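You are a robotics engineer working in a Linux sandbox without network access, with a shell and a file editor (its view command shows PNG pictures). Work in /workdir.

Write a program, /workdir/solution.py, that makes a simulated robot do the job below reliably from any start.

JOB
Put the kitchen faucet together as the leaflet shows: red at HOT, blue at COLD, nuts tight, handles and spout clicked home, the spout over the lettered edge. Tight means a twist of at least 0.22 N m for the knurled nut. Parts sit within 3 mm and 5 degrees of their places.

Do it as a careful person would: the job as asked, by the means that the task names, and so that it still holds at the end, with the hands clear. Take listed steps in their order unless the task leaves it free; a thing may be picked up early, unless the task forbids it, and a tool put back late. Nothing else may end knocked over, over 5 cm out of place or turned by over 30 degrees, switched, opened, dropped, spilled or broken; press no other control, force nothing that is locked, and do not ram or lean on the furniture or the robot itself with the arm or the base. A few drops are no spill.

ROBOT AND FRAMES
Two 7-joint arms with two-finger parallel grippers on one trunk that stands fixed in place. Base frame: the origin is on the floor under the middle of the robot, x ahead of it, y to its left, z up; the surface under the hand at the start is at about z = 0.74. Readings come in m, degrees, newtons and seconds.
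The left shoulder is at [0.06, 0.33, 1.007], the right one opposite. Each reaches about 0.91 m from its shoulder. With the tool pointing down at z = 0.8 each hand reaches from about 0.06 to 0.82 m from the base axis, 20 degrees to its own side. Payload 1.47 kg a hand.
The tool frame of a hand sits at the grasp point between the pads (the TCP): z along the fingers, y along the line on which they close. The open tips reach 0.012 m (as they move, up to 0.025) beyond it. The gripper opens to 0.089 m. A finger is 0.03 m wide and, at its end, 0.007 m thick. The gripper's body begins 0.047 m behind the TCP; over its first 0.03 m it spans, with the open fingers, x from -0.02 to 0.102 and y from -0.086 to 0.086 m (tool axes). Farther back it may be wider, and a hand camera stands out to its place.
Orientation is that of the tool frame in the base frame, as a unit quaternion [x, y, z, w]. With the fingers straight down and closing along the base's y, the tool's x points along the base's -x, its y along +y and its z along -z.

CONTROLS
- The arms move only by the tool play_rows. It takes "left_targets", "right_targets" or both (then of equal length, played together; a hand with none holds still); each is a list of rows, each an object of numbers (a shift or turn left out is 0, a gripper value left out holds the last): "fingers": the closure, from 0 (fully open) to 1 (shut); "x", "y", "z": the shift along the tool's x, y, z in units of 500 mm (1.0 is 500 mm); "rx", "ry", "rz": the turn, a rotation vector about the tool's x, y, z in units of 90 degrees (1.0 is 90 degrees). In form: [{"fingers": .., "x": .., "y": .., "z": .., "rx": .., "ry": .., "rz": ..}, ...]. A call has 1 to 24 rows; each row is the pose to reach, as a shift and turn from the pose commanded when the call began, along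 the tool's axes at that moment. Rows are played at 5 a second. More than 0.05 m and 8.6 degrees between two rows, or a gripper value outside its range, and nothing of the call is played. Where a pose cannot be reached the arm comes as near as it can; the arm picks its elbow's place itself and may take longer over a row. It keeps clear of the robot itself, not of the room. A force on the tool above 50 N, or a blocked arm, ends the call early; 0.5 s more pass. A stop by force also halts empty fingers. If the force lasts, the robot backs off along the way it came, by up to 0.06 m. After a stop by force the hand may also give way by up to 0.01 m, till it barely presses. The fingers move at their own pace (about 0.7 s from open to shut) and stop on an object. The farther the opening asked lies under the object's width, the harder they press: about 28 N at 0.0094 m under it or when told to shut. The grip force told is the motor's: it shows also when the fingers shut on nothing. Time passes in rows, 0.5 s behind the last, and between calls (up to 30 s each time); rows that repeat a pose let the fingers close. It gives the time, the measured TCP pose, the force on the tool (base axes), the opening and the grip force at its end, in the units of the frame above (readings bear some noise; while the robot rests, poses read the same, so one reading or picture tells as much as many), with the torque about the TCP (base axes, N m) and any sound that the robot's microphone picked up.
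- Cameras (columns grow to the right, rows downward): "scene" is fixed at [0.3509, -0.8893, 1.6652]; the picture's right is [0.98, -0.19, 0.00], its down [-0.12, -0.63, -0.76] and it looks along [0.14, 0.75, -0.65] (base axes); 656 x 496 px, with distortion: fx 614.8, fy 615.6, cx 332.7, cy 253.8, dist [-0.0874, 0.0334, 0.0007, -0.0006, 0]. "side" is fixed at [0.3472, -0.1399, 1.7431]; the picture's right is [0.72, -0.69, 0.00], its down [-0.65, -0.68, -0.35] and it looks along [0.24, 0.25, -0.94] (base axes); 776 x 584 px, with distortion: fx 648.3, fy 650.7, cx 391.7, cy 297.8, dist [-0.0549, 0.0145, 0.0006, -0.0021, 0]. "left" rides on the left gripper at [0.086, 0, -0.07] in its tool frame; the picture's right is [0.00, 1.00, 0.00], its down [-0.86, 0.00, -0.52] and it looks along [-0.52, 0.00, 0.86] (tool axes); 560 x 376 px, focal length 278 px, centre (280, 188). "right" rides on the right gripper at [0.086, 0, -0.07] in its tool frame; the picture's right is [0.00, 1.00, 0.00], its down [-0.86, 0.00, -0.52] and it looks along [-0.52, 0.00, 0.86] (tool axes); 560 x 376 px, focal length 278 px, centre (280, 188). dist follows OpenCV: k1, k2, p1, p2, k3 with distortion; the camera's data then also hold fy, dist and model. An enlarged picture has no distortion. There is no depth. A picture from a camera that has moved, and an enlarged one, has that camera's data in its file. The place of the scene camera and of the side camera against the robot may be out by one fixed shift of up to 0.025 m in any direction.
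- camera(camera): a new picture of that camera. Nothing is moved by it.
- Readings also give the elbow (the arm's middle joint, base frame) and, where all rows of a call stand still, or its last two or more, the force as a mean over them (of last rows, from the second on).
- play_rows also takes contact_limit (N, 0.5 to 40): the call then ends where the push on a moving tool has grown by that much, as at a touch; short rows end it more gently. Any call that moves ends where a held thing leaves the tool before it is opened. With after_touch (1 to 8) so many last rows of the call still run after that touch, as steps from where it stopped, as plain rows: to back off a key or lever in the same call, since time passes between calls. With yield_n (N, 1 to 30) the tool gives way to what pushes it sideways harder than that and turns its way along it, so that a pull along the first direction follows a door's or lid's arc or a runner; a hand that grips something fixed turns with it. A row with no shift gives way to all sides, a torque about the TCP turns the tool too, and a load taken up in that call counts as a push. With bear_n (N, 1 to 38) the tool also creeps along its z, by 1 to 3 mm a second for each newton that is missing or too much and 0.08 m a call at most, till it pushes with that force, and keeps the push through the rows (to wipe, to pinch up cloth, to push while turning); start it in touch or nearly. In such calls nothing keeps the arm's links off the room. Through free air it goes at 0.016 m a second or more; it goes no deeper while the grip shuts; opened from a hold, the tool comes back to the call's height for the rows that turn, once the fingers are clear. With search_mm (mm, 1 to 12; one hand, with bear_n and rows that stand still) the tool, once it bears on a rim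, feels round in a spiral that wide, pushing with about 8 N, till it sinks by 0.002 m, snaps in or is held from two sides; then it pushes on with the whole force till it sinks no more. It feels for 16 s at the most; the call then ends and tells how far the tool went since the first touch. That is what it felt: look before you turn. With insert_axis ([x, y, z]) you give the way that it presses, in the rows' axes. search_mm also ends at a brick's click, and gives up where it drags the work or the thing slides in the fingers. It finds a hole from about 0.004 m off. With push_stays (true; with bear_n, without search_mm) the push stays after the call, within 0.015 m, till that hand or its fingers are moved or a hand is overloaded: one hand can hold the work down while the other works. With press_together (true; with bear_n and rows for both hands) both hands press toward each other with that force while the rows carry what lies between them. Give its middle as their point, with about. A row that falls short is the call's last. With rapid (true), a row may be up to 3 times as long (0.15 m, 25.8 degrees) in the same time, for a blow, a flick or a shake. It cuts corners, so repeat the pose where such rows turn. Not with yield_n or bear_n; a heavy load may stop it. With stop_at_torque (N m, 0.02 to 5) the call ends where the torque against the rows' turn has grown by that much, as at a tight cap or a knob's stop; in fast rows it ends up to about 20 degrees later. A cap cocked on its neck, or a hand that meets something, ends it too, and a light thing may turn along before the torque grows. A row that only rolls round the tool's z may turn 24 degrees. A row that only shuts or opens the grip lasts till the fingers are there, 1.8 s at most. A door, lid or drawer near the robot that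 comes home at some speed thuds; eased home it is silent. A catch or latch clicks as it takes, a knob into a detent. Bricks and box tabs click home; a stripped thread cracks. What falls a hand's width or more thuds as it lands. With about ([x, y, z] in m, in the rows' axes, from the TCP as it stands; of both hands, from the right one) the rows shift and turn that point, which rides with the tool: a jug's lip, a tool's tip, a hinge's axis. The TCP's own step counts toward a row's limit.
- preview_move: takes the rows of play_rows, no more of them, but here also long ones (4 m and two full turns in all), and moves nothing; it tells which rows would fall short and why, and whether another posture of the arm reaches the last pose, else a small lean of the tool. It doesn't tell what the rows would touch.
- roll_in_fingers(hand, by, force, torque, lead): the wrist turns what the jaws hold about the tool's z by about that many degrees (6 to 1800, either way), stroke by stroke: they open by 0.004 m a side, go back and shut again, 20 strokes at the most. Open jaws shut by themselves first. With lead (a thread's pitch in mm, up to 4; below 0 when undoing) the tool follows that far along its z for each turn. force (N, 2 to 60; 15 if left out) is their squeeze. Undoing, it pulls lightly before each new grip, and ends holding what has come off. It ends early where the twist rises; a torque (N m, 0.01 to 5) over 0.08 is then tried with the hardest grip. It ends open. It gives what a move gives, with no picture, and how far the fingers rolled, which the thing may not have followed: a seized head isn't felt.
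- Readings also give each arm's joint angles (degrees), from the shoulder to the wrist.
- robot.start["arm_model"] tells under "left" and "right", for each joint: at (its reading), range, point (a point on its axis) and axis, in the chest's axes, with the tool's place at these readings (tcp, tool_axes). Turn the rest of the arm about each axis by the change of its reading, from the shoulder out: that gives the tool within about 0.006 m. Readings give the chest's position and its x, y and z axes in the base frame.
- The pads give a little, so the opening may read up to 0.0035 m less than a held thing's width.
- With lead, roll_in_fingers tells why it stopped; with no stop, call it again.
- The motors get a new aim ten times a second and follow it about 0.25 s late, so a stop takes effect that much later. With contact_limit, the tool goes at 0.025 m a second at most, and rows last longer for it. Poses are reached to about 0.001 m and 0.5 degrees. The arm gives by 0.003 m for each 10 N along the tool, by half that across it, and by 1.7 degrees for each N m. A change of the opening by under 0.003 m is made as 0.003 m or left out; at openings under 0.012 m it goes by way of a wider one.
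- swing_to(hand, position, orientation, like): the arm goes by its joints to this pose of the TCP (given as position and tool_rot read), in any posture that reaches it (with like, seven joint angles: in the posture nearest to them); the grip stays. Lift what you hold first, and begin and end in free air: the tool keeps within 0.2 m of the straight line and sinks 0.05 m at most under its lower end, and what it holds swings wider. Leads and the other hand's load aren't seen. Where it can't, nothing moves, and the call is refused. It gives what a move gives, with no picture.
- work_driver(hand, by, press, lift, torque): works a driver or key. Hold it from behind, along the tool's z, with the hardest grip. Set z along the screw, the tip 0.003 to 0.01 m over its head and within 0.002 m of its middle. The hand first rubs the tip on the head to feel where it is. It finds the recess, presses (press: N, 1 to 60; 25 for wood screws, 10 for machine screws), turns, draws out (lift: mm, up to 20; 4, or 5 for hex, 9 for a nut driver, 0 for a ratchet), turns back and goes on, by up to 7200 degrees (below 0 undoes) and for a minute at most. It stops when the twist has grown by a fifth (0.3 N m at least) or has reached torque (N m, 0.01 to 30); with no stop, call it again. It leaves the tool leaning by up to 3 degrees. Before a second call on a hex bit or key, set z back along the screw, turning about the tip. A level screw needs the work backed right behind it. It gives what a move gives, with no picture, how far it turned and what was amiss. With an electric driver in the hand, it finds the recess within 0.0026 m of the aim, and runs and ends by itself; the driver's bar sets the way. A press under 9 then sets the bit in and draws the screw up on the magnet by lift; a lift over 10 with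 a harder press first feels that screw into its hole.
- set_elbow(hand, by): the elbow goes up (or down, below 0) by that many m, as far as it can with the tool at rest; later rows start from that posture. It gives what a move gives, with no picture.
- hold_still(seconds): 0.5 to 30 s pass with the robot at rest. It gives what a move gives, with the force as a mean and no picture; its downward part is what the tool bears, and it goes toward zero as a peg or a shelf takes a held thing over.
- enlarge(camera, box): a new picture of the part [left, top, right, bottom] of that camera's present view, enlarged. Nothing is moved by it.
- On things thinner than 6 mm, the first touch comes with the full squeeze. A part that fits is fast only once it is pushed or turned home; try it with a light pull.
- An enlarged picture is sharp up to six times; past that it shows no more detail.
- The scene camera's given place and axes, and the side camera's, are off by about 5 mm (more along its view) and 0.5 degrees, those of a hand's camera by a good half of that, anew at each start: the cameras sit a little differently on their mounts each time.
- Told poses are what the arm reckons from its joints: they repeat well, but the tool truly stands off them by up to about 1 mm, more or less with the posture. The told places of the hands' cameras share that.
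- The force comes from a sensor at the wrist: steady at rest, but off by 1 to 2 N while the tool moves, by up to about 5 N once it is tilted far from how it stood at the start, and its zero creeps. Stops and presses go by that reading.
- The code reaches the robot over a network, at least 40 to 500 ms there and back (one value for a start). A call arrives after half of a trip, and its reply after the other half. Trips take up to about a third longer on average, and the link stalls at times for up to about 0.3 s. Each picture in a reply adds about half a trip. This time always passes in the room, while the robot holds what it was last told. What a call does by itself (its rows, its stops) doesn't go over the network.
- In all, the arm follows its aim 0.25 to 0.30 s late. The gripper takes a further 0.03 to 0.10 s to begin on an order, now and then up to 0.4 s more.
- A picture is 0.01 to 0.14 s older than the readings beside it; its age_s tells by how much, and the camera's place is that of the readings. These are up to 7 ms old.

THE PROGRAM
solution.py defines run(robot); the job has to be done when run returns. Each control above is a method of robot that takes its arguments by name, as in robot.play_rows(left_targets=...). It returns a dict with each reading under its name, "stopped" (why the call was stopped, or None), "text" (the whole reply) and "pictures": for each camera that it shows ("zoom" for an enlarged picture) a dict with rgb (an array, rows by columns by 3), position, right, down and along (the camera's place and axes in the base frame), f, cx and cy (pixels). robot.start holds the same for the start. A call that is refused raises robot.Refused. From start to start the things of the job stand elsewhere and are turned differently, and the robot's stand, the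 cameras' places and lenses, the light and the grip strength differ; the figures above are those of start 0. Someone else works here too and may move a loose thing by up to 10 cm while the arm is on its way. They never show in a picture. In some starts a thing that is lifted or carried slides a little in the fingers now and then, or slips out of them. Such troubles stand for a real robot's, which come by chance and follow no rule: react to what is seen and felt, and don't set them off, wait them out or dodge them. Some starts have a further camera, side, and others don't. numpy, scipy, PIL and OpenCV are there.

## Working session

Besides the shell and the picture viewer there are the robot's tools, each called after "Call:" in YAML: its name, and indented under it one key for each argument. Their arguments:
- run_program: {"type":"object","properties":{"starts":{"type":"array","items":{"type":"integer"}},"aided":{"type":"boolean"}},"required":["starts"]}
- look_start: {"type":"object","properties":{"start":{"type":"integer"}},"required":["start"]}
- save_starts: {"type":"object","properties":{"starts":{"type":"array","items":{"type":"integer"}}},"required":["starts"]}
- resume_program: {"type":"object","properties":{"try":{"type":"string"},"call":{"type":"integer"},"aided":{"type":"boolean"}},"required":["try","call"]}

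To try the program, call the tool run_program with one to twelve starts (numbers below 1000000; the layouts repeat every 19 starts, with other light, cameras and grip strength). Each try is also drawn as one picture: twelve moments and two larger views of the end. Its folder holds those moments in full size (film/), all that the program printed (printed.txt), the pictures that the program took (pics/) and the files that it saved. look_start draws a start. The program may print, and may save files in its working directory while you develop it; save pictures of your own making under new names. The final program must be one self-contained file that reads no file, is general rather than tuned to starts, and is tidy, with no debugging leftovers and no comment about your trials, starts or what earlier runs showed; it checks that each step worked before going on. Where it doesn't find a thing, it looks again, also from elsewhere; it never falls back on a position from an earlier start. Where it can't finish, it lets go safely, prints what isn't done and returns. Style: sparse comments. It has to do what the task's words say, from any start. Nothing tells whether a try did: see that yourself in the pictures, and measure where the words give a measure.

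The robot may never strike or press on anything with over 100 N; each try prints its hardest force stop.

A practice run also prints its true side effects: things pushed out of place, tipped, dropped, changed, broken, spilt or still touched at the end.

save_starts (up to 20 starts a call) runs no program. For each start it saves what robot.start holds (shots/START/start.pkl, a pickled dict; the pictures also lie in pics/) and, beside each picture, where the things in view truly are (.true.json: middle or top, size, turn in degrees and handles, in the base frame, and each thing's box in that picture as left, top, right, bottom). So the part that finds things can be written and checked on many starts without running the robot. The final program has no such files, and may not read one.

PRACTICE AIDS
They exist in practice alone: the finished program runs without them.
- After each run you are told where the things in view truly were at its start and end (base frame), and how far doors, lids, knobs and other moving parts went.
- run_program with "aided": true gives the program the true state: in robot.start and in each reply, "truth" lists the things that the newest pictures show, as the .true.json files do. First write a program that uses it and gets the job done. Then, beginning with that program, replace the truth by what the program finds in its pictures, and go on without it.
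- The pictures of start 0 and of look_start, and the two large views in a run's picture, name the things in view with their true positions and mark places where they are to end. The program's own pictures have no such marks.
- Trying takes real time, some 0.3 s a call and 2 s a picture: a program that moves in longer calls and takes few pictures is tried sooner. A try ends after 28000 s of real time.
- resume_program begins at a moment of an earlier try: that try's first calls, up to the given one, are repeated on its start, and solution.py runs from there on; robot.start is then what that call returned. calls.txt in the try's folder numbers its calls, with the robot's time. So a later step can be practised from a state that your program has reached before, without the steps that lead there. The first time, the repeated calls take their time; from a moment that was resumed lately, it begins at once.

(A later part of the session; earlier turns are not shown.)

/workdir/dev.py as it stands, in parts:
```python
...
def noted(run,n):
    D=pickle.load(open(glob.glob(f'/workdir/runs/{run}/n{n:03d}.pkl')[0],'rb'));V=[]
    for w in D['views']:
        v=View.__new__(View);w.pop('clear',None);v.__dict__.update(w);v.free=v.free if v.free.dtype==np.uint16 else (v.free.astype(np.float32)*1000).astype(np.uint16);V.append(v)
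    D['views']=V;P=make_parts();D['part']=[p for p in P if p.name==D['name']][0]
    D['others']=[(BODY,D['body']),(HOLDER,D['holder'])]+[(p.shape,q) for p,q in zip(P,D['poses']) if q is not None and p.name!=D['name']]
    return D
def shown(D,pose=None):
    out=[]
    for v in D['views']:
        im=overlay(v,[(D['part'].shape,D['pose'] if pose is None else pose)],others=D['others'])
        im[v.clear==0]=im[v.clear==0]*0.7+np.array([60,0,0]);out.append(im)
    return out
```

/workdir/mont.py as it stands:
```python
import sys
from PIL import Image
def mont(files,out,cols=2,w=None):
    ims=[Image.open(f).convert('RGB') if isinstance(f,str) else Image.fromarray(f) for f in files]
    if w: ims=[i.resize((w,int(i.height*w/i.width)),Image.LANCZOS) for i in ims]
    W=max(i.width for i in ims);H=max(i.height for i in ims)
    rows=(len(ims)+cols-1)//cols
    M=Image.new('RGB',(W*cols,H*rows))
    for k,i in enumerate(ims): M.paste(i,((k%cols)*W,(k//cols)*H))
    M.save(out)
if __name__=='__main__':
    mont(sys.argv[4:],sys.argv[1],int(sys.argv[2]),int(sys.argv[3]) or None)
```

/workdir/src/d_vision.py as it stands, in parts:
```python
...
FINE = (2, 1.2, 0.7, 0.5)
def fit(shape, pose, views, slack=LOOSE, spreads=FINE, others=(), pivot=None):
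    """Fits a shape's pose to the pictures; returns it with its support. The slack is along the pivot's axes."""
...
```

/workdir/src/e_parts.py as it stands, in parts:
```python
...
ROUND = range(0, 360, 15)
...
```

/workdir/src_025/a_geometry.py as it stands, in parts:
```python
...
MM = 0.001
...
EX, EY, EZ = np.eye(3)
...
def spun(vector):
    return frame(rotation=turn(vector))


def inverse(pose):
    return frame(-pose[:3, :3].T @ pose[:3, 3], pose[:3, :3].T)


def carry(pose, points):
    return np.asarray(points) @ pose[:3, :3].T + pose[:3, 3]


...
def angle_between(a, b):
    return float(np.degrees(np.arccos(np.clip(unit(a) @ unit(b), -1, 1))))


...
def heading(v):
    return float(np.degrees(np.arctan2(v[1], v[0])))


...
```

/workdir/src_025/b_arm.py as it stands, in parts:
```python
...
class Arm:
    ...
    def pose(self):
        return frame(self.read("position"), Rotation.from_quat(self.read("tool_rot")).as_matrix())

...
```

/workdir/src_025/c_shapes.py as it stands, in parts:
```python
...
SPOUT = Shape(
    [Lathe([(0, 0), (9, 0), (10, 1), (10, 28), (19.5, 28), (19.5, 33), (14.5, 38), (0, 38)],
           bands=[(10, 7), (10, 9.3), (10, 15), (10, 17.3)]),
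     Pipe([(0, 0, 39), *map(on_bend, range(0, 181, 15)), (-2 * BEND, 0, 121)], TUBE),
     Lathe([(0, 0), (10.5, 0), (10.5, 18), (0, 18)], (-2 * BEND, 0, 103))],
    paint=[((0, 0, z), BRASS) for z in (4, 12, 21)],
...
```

```bash
cd /workdir && cat > t25.py <<'E'
from dev import *
KEY={'hot handle':'red cap','cold handle':'blue cap','hot nut':'nut','cold nut':'nut','spout':'faucet spout'}
def err(D,pose):
    p=D['part'];c=carry(pose,p.shape.middle);t=[t for t in D['truth'] if KEY.get(p.name,p.name) in t['name']]
    if not t: return 'none'
    t=min(t,key=lambda t:np.linalg.norm(c-t['centre']));e=(t['centre']-c)/MM
    y=(t.get('yaw',0)+90-heading(pose[:,0])+45)%90-45 if p.turns is not ROUND else 0
    return '%4.1f %4.1f %4.1f y%4.1f t%4.1f'%(*e,y,angle_between(pose[:3,2],EZ)-t.get('tilt',0))
def each(tag,runs):
    for run in runs:
        for f in sorted(glob.glob(f'runs/{run}/n*.pkl')):
            n=int(f[-7:-4]);D=noted(run,n)
            if D['tag'].startswith(tag): yield run,n,D
if __name__=='__main__':
  runs=[r[5:] for r in sorted(glob.glob('runs/02[45]_start*'))][int(sys.argv[1])::2]
  for run,n,D in each('hold',runs):
    p=D['part'];V=D['views'];O=D['others'];pr=D['prior']
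    hand=min((h for h,w in D['hands']),key=lambda h:np.linalg.norm(h[:3,3]-carry(pr,p.shape.middle)))
    plain=fit(p.shape,pr,V,(9,9,9,0,0,0),(3,*FINE),O)
    H=(0.8,0.4,0.8,2,3,2)
    a=fit(p.shape,plain[0],V,H,FINE[1:],O,hand);b=fit(p.shape,pr,V,H,(4,3,*FINE),O,hand);c=fit(p.shape,pr,V,H,FINE,O,hand)
    print(run[2:],n,p.name[:9].ljust(9),*['| %.2f %s'%(s,err(D,q)) for q,s in (plain,a,b,c)],flush=True)
E
(python t25.py 0 > o1.txt 2>&1 & python t25.py 1 > o2.txt 2>&1; wait); cat o1.txt o2.txt
```

```text
4_start0 1 spout     | 0.35  1.1  0.9  0.7 y 0.2 t 0.1 | 0.37  0.6  1.0  0.6 y-0.2 t 0.2 | 0.35 -0.5  1.1  0.5 y-1.3 t 0.4 | 0.35 -0.2  1.1  0.5 y-0.9 t 0.4
4_start0 5 deck plat | 0.42  1.1  0.3 -0.5 y 0.6 t-0.8 | 0.47  0.9  0.2 -0.4 y 0.2 t-0.2 | 0.45  0.5 -0.0 -0.2 y 0.1 t-0.4 | 0.45  0.5  0.0 -0.2 y 0.1 t-0.4
4_start0 8 hot cartr | 0.44 -0.0 -0.2 -0.7 y 0.0 t 0.2 | 0.44  0.1 -0.2 -0.7 y 0.0 t 0.2 | 0.40 -0.4 -0.3 -0.6 y 0.0 t 1.0 | 0.41 -0.3 -0.3 -0.6 y 0.0 t 1.1
4_start0 11 cold cart | 0.47  0.4  0.5 -0.8 y 0.0 t 0.3 | 0.46  0.4  0.5 -0.8 y 0.0 t 0.3 | 0.45  0.3  0.3 -0.7 y 0.0 t 0.2 | 0.46  0.3  0.3 -0.8 y 0.0 t 0.2
4_start0 14 hot nut   | 0.37  0.4  0.0 -0.2 y 0.0 t 0.2 | 0.37  0.3  0.0 -0.2 y 0.0 t 0.4 | 0.36  0.2 -0.0 -0.2 y 0.0 t 0.3 | 0.37  0.2 -0.1 -0.2 y 0.0 t 0.2
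4_start0 18 cold nut  | 0.36  0.3 -0.0 -0.2 y 0.0 t 0.3 | 0.39  0.2  0.1 -0.2 y 0.0 t 1.1 | 0.37  0.0  0.2 -0.1 y 0.0 t 1.3 | 0.37  0.0  0.2 -0.1 y 0.0 t 1.4
4_start0 22 hot handl | 0.24 -0.2  0.1 -0.2 y-0.6 t-0.8 | 0.26 -0.2 -0.0 -0.2 y 0.1 t-0.3 | 0.25 -0.1  0.1 -0.3 y 0.1 t-0.2 | 0.26 -0.1  0.2 -0.3 y 0.1 t-0.3
4_start0 25 cold hand | 0.21  0.8 -0.4  0.2 y 0.0 t-0.9 | 0.22  0.8 -0.3  0.2 y-0.6 t-0.6 | 0.22  0.7 -0.3  0.3 y-0.5 t-0.7 | 0.22  0.8 -0.3  0.2 y-0.7 t-0.6
4_start0 29 collar    | 0.38  1.0  0.2  0.2 y 0.0 t 0.2 | 0.39  1.0  0.3  0.2 y 0.0 t 0.4 | 0.38  1.0  0.3  0.2 y 0.0 t 0.5 | 0.38  1.0  0.3  0.2 y 0.0 t 0.6
4_start17 1 spout     | 0.30  1.0  0.1  0.7 y 0.5 t 0.0 | 0.34  0.5 -0.0  0.5 y-0.0 t 0.2 | 0.34 -0.4 -1.5 -0.8 y-0.4 t 1.7 | 0.34 -0.4 -1.5 -0.7 y-0.4 t 1.7
4_start17 6 deck plat | 0.29  0.6 -0.2 -0.3 y 0.3 t 0.2 | 0.30  0.9 -0.1 -0.1 y 0.1 t 1.0 | 0.29  0.8 -0.0 -0.1 y 0.2 t 1.5 | 0.31  0.8 -0.0 -0.1 y 0.2 t 1.5
4_start17 9 hot cartr | 0.44  1.0 -0.2 -0.7 y 0.0 t 0.3 | 0.43  1.0 -0.2 -0.7 y 0.0 t 0.3 | 0.44  0.7 -0.3 -0.5 y 0.0 t 1.0 | 0.43  0.6 -0.4 -0.5 y 0.0 t 1.0
4_start17 12 cold cart | 0.42  0.9 -0.4 -1.0 y 0.0 t 0.1 | 0.42  0.9 -0.4 -1.0 y 0.0 t 0.5 | 0.43  0.8 -0.4 -1.0 y 0.0 t 0.5 | 0.43  0.8 -0.4 -1.0 y 0.0 t 0.5
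4_start17 15 hot nut   | 0.41  0.1 -0.2 -0.3 y 0.0 t 0.1 | 0.40  0.1 -0.2 -0.4 y 0.0 t 0.2 | 0.39 -0.0 -0.1 -0.3 y 0.0 t 0.6 | 0.39  0.0 -0.1 -0.3 y 0.0 t 0.6
4_start17 19 cold nut  | 0.36  1.4 -0.7  0.5 y 0.0 t 0.0 | 0.37  1.3 -0.7  0.5 y 0.0 t 0.1 | 0.34  1.1 -0.7  0.5 y 0.0 t 0.8 | 0.35  1.2 -0.7  0.5 y 0.0 t 0.8
4_start17 23 hot handl | 0.17 -3.1  3.6  3.9 y 0.0 t-3.9 | 0.21 -2.5  2.7  3.4 y-0.2 t-1.0 | 0.22  0.5 -0.5 -0.5 y 0.7 t-0.5 | 0.21  0.6 -0.5 -0.5 y 0.5 t-0.3
4_start17 26 cold hand | 0.22  1.3 -0.6 -0.1 y-1.0 t-1.0 | 0.24  1.3 -0.5 -0.2 y 0.1 t-0.5 | 0.25  1.3 -0.4 -0.2 y 0.1 t-0.6 | 0.24  1.3 -0.5 -0.2 y 0.2 t-0.4
4_start17 29 collar    | 0.41  1.2  0.1  0.1 y 0.0 t 0.2 | 0.40  1.2  0.1  0.1 y 0.0 t 0.2 | 0.37  1.0  0.1  0.2 y 0.0 t 0.9 | 0.37  1.0  0.1  0.2 y 0.0 t 0.8
4_start17 32 spout     | 0.14 -1.7 -2.3 -2.0 y 0.1 t-2.5 | 0.29 -0.2 -0.1 -0.4 y-0.4 t-1.0 | 0.30 -0.3  0.2 -0.4 y-0.0 t-0.8 | 0.30 -0.3  0.2 -0.4 y-0.0 t-0.8
5_start26 1 spout     | 0.19 -1.9 -2.1  0.3 y-0.2 t-0.7 | 0.37 -0.4 -1.2 -0.0 y 0.6 t 0.4 | 0.37 -0.3 -1.3  0.0 y 0.3 t 0.5 | 0.37 -0.3 -1.3  0.0 y 0.2 t 0.5
5_start26 4 deck plat | 0.27  0.4 -1.5 -0.1 y 0.0 t 0.3 | 0.29  0.5 -1.6 -0.2 y-0.3 t 0.4 | 0.25  0.3 -0.3 -0.0 y-0.9 t 1.2 | 0.26  0.3 -0.2 -0.1 y-0.9 t 1.1
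5_start26 7 hot cartr | 0.39  0.4  0.8 -0.6 y 0.0 t-1.0 | 0.40  0.4  0.8 -0.6 y 0.0 t-0.7 | 0.40  0.4  0.7 -0.5 y 0.0 t-0.6 | 0.39  0.4  0.7 -0.5 y 0.0 t-0.6
5_start26 10 cold cart | 0.41 -0.4 -0.2 -0.7 y 0.0 t 0.2 | 0.42 -0.3 -0.1 -0.7 y 0.0 t 0.4 | 0.39 -0.4 -0.4 -0.8 y 0.0 t 0.6 | 0.40 -0.3 -0.4 -0.8 y 0.0 t 0.6
5_start26 13 hot nut   | 0.35  0.8  0.7  0.3 y 0.0 t 0.4 | 0.37  0.7  0.8  0.3 y 0.0 t 0.6 | 0.36  0.8  0.7  0.2 y 0.0 t 1.0 | 0.36  0.8  0.7  0.3 y 0.0 t 0.9
5_start26 17 cold nut  | 0.37 -0.4  0.6  0.0 y 0.0 t 0.0 | 0.40 -0.3  0.7 -0.0 y 0.0 t 1.0 | 0.39 -0.2  0.6 -0.0 y 0.0 t 1.3 | 0.38 -0.2  0.6 -0.1 y 0.0 t 1.4
5_start26 21 hot handl | 0.21  0.2  1.0  0.8 y 0.1 t 0.4 | 0.22  0.3  1.0  0.8 y 0.4 t 0.4 | 0.21  0.3  1.0  0.8 y 0.4 t 0.3 | 0.22  0.2  0.9  0.8 y 0.4 t 0.4
5_start26 24 cold hand | 0.24 -0.1  0.4  0.2 y-0.0 t 0.4 | 0.24 -0.2  0.5  0.3 y-0.2 t 0.6 | 0.23 -0.2  0.4  0.2 y-0.3 t 0.7 | 0.23 -0.2  0.4  0.2 y-0.2 t 0.6
5_start26 27 collar    | 0.35 -0.0  0.7  0.5 y 0.0 t 0.2 | 0.37 -0.0  0.9  0.5 y 0.0 t 1.2 | 0.35  0.0  0.6  0.3 y 0.0 t 1.3 | 0.36  0.0  0.7  0.3 y 0.0 t 1.3
5_start26 30 spout     | 0.19  0.8 -2.6 -0.6 y 4.2 t-1.0 | 0.30  0.9 -2.4 -0.8 y 2.8 t 0.1 | 0.31  0.9 -0.3 -0.4 y 0.0 t 0.3 | 0.32  1.0 -0.3 -0.2 y 0.0 t 0.3
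5_start28 1 spout     | 0.22  1.2 -0.9  1.6 y-0.8 t-1.8 | 0.30  0.9 -0.2  1.4 y-1.6 t-1.4 | 0.37  0.2  0.0  1.2 y-0.5 t-0.4 | 0.37  0.2  0.0  1.2 y-0.5 t-0.4
5_start28 2 spout     | 0.16  1.1  4.8  3.0 y-2.2 t-1.9 | 0.37  0.6  0.8  0.9 y 0.1 t-0.0 | 0.40  0.6  0.6  0.6 y 0.0 t 0.2 | 0.40  0.6  0.6  0.6 y 0.0 t 0.2
5_start28 13 deck plat | 0.32  0.5  0.8  0.1 y-0.1 t 0.3 | 0.34  0.5  1.0  0.0 y-0.7 t 0.5 | 0.35  0.4  0.8  0.1 y-0.4 t 0.3 | 0.35  0.4  0.9  0.1 y-0.5 t 0.3
5_start28 16 hot cartr | 0.47  0.9  1.1 -0.4 y 0.0 t 0.2 | 0.48  0.8  1.1 -0.5 y 0.0 t 0.7 | 0.49  0.8  1.1 -0.5 y 0.0 t 0.7 | 0.49  0.8  1.0 -0.4 y 0.0 t 0.7
5_start28 19 cold cart | 0.43  0.5  0.7 -0.6 y 0.0 t 0.4 | 0.43  0.5  0.7 -0.6 y 0.0 t 0.6 | 0.43  0.5  0.6 -0.6 y 0.0 t 0.5 | 0.44  0.5  0.6 -0.6 y 0.0 t 0.5
5_start28 22 hot nut   | 0.36  0.2 -0.6 -0.3 y 0.0 t 0.3 | 0.37  0.2 -0.5 -0.4 y 0.0 t 0.3 | 0.40  0.2 -0.4 -0.2 y 0.0 t 0.2 | 0.39  0.2 -0.4 -0.3 y 0.0 t 0.2
5_start28 26 cold nut  | 0.33  0.6  0.0  0.2 y 0.0 t 0.2 | 0.37  0.7  0.1  0.2 y 0.0 t 0.6 | 0.37  0.7 -0.1 -0.1 y 0.0 t 1.1 | 0.35  0.7 -0.1 -0.1 y 0.0 t 1.1
5_start28 30 hot handl | 0.16  2.0 -0.9 -1.7 y 0.2 t-4.8 | 0.20  1.5 -0.6 -1.0 y 0.8 t-1.2 | 0.23  1.1 -0.2 -0.5 y 0.4 t-0.3 | 0.22  1.1 -0.1 -0.5 y 0.2 t-0.2
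5_start28 33 cold hand | 0.25  0.7  0.2 -0.0 y-0.1 t 0.5 | 0.24  0.6  0.2 -0.0 y-0.5 t 0.4 | 0.25  0.6  0.0 -0.1 y-0.5 t 0.2 | 0.26  0.6  0.1 -0.1 y-0.5 t 0.1
5_start28 36 collar    | 0.42  0.1  0.5 -0.2 y 0.0 t 0.2 | 0.41  0.0  0.7 -0.2 y 0.0 t 0.8 | 0.42  0.0  0.6 -0.2 y 0.0 t 0.8 | 0.42  0.0  0.7 -0.2 y 0.0 t 0.8
5_start28 48 collar    | 0.04  4.2  2.4  5.9 y 0.0 t-15.7 | 0.33  1.2  0.7 -0.1 y 0.0 t-1.3 | 0.36  0.7 -0.6  0.6 y 0.0 t 3.0 | 0.35  0.8 -0.6  0.6 y 0.0 t 2.9
5_start28 52 spout     | 0.28  0.5  0.0  0.2 y-0.7 t-0.7 | 0.31  0.7  0.5  0.8 y-0.5 t-0.4 | 0.35 -1.3  3.8 -1.0 y-3.6 t 1.3 | 0.35 -1.3  3.8 -1.0 y-3.4 t 1.4
5_start28 68 spout     | 0.19  0.4 -7.8 -0.3 y10.3 t-0.9 | 0.23  1.1 -6.5  0.1 y 8.5 t-0.3 | 0.25  0.3  0.1  0.6 y 1.5 t-0.1 | 0.22  1.0 -6.4  0.1 y 8.8 t-0.3
5_start30 1 spout     | 0.22 -0.6 -6.4 -0.2 y 7.8 t-0.8 | 0.24 -0.1 -6.1  0.2 y 7.3 t-0.3 | 0.23 -0.2 -9.3  0.2 y11.1 t-0.4 | 0.24  0.1 -7.5  0.2 y 9.0 t-0.2
5_start30 4 deck plat | 0.26  0.1  0.8 -0.0 y 0.3 t 0.2 | 0.26 -0.0  0.8 -0.0 y 0.6 t 0.4 | 0.25  0.4  0.9 -0.3 y 0.7 t 0.8 | 0.25  0.4  1.0 -0.4 y 0.7 t 0.7
5_start30 7 hot cartr | 0.37  0.7  0.4 -1.2 y 0.0 t 0.1 | 0.37  0.7  0.4 -1.2 y 0.0 t 0.1 | 0.38  0.9  0.6 -1.2 y 0.0 t 0.6 | 0.38  0.9  0.5 -1.2 y 0.0 t 0.7
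5_start30 10 cold cart | 0.36 -0.2 -0.1 -1.3 y 0.0 t-0.5 | 0.37 -0.2 -0.1 -1.3 y 0.0 t-0.6 | 0.36 -0.4  0.0 -1.2 y 0.0 t-0.5 | 0.37 -0.4  0.0 -1.2 y 0.0 t-0.5
5_start30 13 hot nut   | 0.36  0.5  0.6 -0.0 y 0.0 t 0.1 | 0.35  0.4  0.6 -0.0 y 0.0 t 0.1 | 0.35  0.5  0.7 -0.0 y 0.0 t 1.0 | 0.36  0.5  0.6 -0.0 y 0.0 t 1.0
5_start30 17 cold nut  | 0.40  0.4  0.5 -0.2 y 0.0 t 0.1 | 0.40  0.4  0.5 -0.2 y 0.0 t 0.5 | 0.39  0.4  0.4 -0.3 y 0.0 t 0.7 | 0.39  0.4  0.4 -0.2 y 0.0 t 0.8
5_start30 21 hot handl | 0.22 -0.2  0.5 -0.3 y-0.3 t-2.7 | 0.24 -0.2  0.7 -0.1 y-0.6 t-0.7 | 0.23 -0.1  0.9 -0.3 y-0.8 t-1.1 | 0.22 -0.1  0.9 -0.3 y-0.9 t-1.0
5_start30 24 cold hand | 0.24 -0.3  0.2  0.1 y 0.3 t 0.3 | 0.25 -0.3  0.2  0.1 y-0.1 t 0.4 | 0.26 -0.4  0.2  0.1 y-0.3 t 0.6 | 0.25 -0.4  0.2  0.0 y-0.3 t 0.6
5_start30 27 collar    | 0.39 -0.3  0.9  0.7 y 0.0 t 0.1 | 0.41 -0.3  1.1  0.7 y 0.0 t 1.2 | 0.40 -0.3  0.8  0.5 y 0.0 t 1.3 | 0.40 -0.3  0.8  0.5 y 0.0 t 1.4
5_start30 30 spout     | 0.23 -0.3  2.0 -0.8 y-1.0 t-0.9 | 0.27 -0.4  2.1 -1.4 y-2.1 t-0.4 | 0.29 -0.2 -0.1  0.0 y 0.6 t-0.1 | 0.29 -0.2 -0.1  0.1 y 0.6 t-0.0
4_start11 1 spout     | 0.27 -1.0  0.7  0.9 y-0.4 t-0.8 | 0.29 -0.4  0.3  0.9 y-0.2 t-0.4 | 0.29 -1.6  0.7  0.2 y-0.8 t-0.1 | 0.28 -1.6  0.7  0.2 y-0.8 t-0.1
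4_start11 4 deck plat | 0.34 -0.6 -0.7  0.3 y-0.2 t 0.1 | 0.36 -0.5 -0.7  0.3 y-0.0 t 0.2 | 0.34 -0.5 -0.7  0.4 y-0.0 t 0.3 | 0.35 -0.5 -0.7  0.4 y-0.0 t 0.4
4_start11 5 deck plat | 0.07  2.7  1.8 -20.3 y 1.3 t 1.6 | 0.07  2.6  2.2 -19.8 y 1.2 t 1.5 | 0.10 -1.0  1.4 -21.1 y-0.7 t 2.6 | 0.12 -0.7 -0.8 -21.4 y-1.0 t 3.6
4_start11 6 deck plat | 0.05 -4.7  1.9 -17.9 y 3.2 t27.0 | 0.11 -3.8  1.5 -17.3 y 1.7 t25.1 | 0.09 -1.7  2.6 -16.1 y 0.1 t29.5 | 0.08 -1.7  2.6 -15.9 y 0.1 t29.5
5_start25 1 spout     | 0.28 -0.3  0.5  0.8 y 1.2 t 0.1 | 0.31 -0.0  0.3  1.1 y 0.7 t 0.7 | 0.31  0.1  0.2  1.1 y 0.7 t 0.8 | 0.31  0.1  0.3  1.1 y 0.7 t 0.7
5_start25 8 deck plat | 0.35 -0.2  0.4  0.5 y-0.3 t 0.0 | 0.36 -0.3  0.4  0.5 y-0.3 t 0.1 | 0.35 -0.4  0.4  0.6 y-0.4 t 0.1 | 0.36 -0.4  0.4  0.5 y-0.4 t 0.1
5_start25 11 hot cartr | 0.41 -0.1  0.9 -0.5 y 0.0 t 0.0 | 0.41 -0.1  0.9 -0.5 y 0.0 t 0.1 | 0.40 -0.1  0.9 -0.5 y 0.0 t 0.1 | 0.39 -0.1  0.9 -0.5 y 0.0 t 0.1
5_start25 14 cold cart | 0.38  0.2  1.0 -0.8 y 0.0 t 0.0 | 0.37  0.2  1.0 -0.8 y 0.0 t 0.1 | 0.37  0.2  0.9 -0.8 y 0.0 t 0.2 | 0.38  0.2  0.9 -0.8 y 0.0 t 0.2
5_start25 17 hot nut   | 0.35 -0.1  0.4  0.7 y 0.0 t 0.1 | 0.36 -0.1  0.5  0.8 y 0.0 t 0.8 | 0.36 -0.1  0.5  0.8 y 0.0 t 0.9 | 0.37 -0.1  0.5  0.7 y 0.0 t 0.8
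5_start25 21 cold nut  | 0.33  1.0  1.0  0.1 y 0.0 t 0.3 | 0.35  1.0  1.1  0.1 y 0.0 t 0.6 | 0.36  1.1  0.8 -0.1 y 0.0 t 0.8 | 0.34  1.1  0.8 -0.2 y 0.0 t 0.8
5_start25 25 hot handl | 0.21  0.3  0.1  0.3 y 0.0 t 0.3 | 0.21  0.3  0.1  0.3 y 0.0 t 0.1 | 0.21  0.4 -0.3  0.1 y 0.0 t 0.2 | 0.21  0.4 -0.3  0.1 y 0.1 t 0.2
5_start25 28 cold hand | 0.20  0.3  1.1  0.5 y 0.1 t 0.1 | 0.20  0.2  1.1  0.5 y-0.5 t 0.2 | 0.21  0.3  1.0  0.4 y-0.3 t 0.4 | 0.21  0.3  0.9  0.4 y-0.5 t 0.4
5_start25 31 collar    | 0.36  0.0  1.2  0.2 y 0.0 t 0.3 | 0.37  0.1  1.4  0.2 y 0.0 t 1.2 | 0.38 -0.0  1.4  0.2 y 0.0 t 1.2 | 0.37 -0.0  1.4  0.1 y 0.0 t 1.2
5_start25 34 collar    | 0.11  3.0 -3.8 -3.1 y 0.0 t-11.8 | 0.27  1.1 -1.0 -1.7 y 0.0 t-0.5 | 0.17 -2.7  5.4  3.0 y 0.0 t 0.4 | 0.17 -2.7  5.3  3.0 y 0.0 t 0.3
5_start25 38 collar    | 0.14  1.8 -1.2 -1.4 y 0.0 t-8.8 | 0.38  1.0  0.0 -0.8 y 0.0 t-0.4 | 0.36  0.3  1.0 -0.1 y 0.0 t 0.5 | 0.36  0.4  1.1 -0.1 y 0.0 t 0.5
5_start25 41 collar    | 0.19  0.3 -0.3  0.3 y 0.0 t-6.7 | 0.45 -0.1  0.5  0.2 y 0.0 t 0.0 | 0.42 -0.1  0.4  0.1 y 0.0 t 0.8 | 0.42 -0.1  0.4  0.1 y 0.0 t 0.7
5_start25 45 collar    | 0.14  2.4 -1.1 -1.6 y 0.0 t-10.8 | 0.41  0.6  0.1 -0.6 y 0.0 t-0.3 | 0.38 -0.3  0.5 -0.2 y 0.0 t 0.5 | 0.38 -0.3  0.5 -0.2 y 0.0 t 0.5
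5_start25 48 spout     | 0.28  0.1  1.2 -0.0 y-0.0 t 0.2 | 0.34  0.2  0.8  0.2 y 0.3 t 0.4 | 0.34  0.3  0.8  0.2 y 0.3 t 0.5 | 0.34  0.3  0.8  0.2 y 0.4 t 0.4
```

```bash
cd /workdir && cat > t26.py <<'E'
from t25 import *
out=[]
for run,n in (('025_start30',1),('025_start28',52),('025_start28',68),('025_start26',30),('025_start30',30),('025_start28',1),('024_start17',1)):
    D=noted(run,n);p=D['part'];V=D['views'];O=D['others'];pr=D['prior']
    hand=min((h for h,w in D['hands']),key=lambda h:np.linalg.norm(h[:3,3]-carry(pr,p.shape.middle)))
    print(run,n,[np.round(v.eye,2) for v in V],carry(inverse(pr),hand[:3,3])/MM)
    H=(0.8,0.4,0.8,2,3,2);R=[]
    for r in [np.zeros(3),*(7*np.eye(3)),*(-7*np.eye(3))]:
        st=hand@spun(r)@inverse(hand)@pr
        q,s=fit(SPOUT,st,V,H,(3,*FINE),O,hand);R.append((s,q));print('   ',r,'%.2f'%s,err(D,q))
    if n==1 and run=='025_start30': out+=shown(D,pr)+shown(D,max(R,key=lambda x:x[0])[1])
mont(out,'v/a.png',3,600)
E
python t26.py
```

```text
025_start30 1 [array([ 0.7 , -0.37,  0.88]), array([ 0.42, -0.18,  1.05]), array([ 0.65, -0.  ,  1.05])] [ -0.3619 -19.6906 115.7361]
    [0. 0. 0.] 0.23 -0.2 -9.4  0.2 y11.1 t-0.3
    [7. 0. 0.] 0.24 -0.2 -9.5  0.2 y11.3 t-0.3
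    [0. 7. 0.] 0.23 -0.1 -8.2  0.2 y 9.8 t-0.3
    [0. 0. 7.] 0.23 -0.2 -9.4  0.2 y11.4 t-0.4
    [-7. -0. -0.] 0.25  0.7 -0.5  0.8 y-0.0 t 0.6
    [-0. -7. -0.] 0.25  0.7 -0.5  0.8 y 0.0 t 0.6
    [-0. -0. -7.] 0.25  0.8 -0.5  0.8 y-0.0 t 0.6
025_start28 52 [array([ 0.66, -0.15,  1.01]), array([0.43, 0.17, 1.08]), array([0.43, 0.17, 1.08])] [-2.1842  8.189  69.1368]
    [0. 0. 0.] 0.35 -1.3  3.9 -1.0 y-3.4 t 1.4
    [7. 0. 0.] 0.19  3.0 -3.6  4.7 y 0.8 t 3.4
    [0. 7. 0.] 0.10  3.0 -4.5  2.9 y-0.1 t 6.3
    [0. 0. 7.] 0.20  3.9 -4.2  3.6 y 4.4 t 2.2
    [-7. -0. -0.] 0.35 -1.2  3.8 -1.0 y-3.1 t 1.6
    [-0. -7. -0.] 0.36 -1.2  3.9 -0.9 y-3.2 t 1.6
    [-0. -0. -7.] 0.34 -1.6  3.7 -0.8 y-4.9 t 0.6
025_start28 68 [array([ 0.72, -0.19,  1.02]), array([0.6 , 0.12, 1.11]), array([0.39, 0.  , 1.11])] [  7.2269  -6.7387 118.906 ]
    [0. 0. 0.] 0.22  1.0 -6.4  0.1 y 8.8 t-0.3
    [7. 0. 0.] 0.06 -2.5  0.5  2.2 y 3.5 t 4.6
    [0. 7. 0.] 0.04 -4.7 -4.9  3.2 y12.0 t 6.2
    [0. 0. 7.] 0.21  0.8 -9.9  0.0 y13.1 t-0.5
    [-7. -0. -0.] 0.03  1.3 -1.4 -6.2 y 9.2 t 8.8
    [-0. -7. -0.] 0.19 -0.9 -4.8 -1.3 y 8.8 t 0.6
    [-0. -0. -7.] 0.26  0.3  0.3  0.6 y 0.6 t-0.2
025_start26 30 [array([ 0.65, -0.04,  1.01]), array([ 0.36, -0.01,  1.11]), array([0.54, 0.17, 1.11])] [ 1.4452 -8.7593 68.0863]
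    [0. 0. 0.] 0.31  0.9 -0.3 -0.3 y 0.1 t 0.3
    [7. 0. 0.] 0.31  0.9 -0.3 -0.7 y-0.0 t 0.2
    [0. 7. 0.] 0.31  0.9 -0.3 -0.5 y 0.0 t 0.3
    [0. 0. 7.] 0.28  0.6 -8.5 -0.6 y10.6 t 0.1
    [-7. -0. -0.] 0.25  1.2 -6.4 -0.2 y 7.7 t 0.3
    [-0. -7. -0.] 0.28  0.7 -8.1 -0.4 y10.0 t 0.2
    [-0. -0. -7.] 0.32  1.0 -0.3 -0.3 y-0.0 t 0.3
025_start30 30 [array([0.65, 0.01, 1.01]), array([0.37, 0.04, 1.11]), array([0.54, 0.21, 1.11])] [ 0.2949 -8.0068 69.3374]
    [0. 0. 0.] 0.29 -0.2 -0.1  0.1 y 0.6 t-0.0
    [7. 0. 0.] 0.29 -0.2 -0.1  0.1 y 0.5 t-0.0
    [0. 7. 0.] 0.27 -0.3  3.7 -0.7 y-3.8 t-0.6
    [0. 0. 7.] 0.29 -0.2 -0.2  0.0 y 0.7 t-0.1
    [-7. -0. -0.] 0.29 -0.1 -0.1  0.1 y 0.6 t-0.0
    [-0. -7. -0.] 0.29 -0.2 -0.1  0.1 y 0.6 t-0.0
    [-0. -0. -7.] 0.24 -0.2  7.5 -0.6 y-9.3 t-0.1
025_start28 1 [array([ 0.71, -0.25,  1.  ]), array([ 0.22, -0.12,  1.09]), array([ 0.34, -0.05,  1.19])] [-28.2163  11.5231 193.4712]
    [0. 0. 0.] 0.37  0.2  0.0  1.2 y-0.5 t-0.4
    [7. 0. 0.] 0.37  0.2  0.0  1.2 y-0.5 t-0.3
    [0. 7. 0.] 0.02 -1.4 -7.3  0.0 y-3.7 t 3.5
    [0. 0. 7.] 0.16 -1.0  0.6 -0.3 y 0.2 t-0.7
    [-7. -0. -0.] 0.11 -4.2  3.6 -0.0 y-1.1 t 1.2
    [-0. -7. -0.] 0.06  1.4  7.2 -0.9 y 2.4 t 4.2
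    [-0. -0. -7.] 0.37  0.2  0.0  1.2 y-0.6 t-0.4
024_start17 1 [array([ 0.58, -0.06,  0.81]), array([ 0.55, -0.36,  1.03])] [ 0.484  16.4194 74.8225]
    [0. 0. 0.] 0.34 -0.4 -1.5 -0.8 y-0.4 t 1.7
    [7. 0. 0.] 0.30  4.7 -0.1  0.9 y 4.9 t 0.5
    [0. 7. 0.] 0.33 -0.4 -1.5 -0.8 y-0.3 t 1.7
    [0. 0. 7.] 0.30  1.0  0.8  1.0 y 0.4 t 0.6
    [-7. -0. -0.] 0.34  0.6  0.2  0.5 y-0.1 t 0.2
    [-0. -7. -0.] 0.35 -0.4 -1.5 -0.7 y-0.4 t 1.7
    [-0. -0. -7.] 0.35 -0.4 -1.5 -0.8 y-0.5 t 1.7
```

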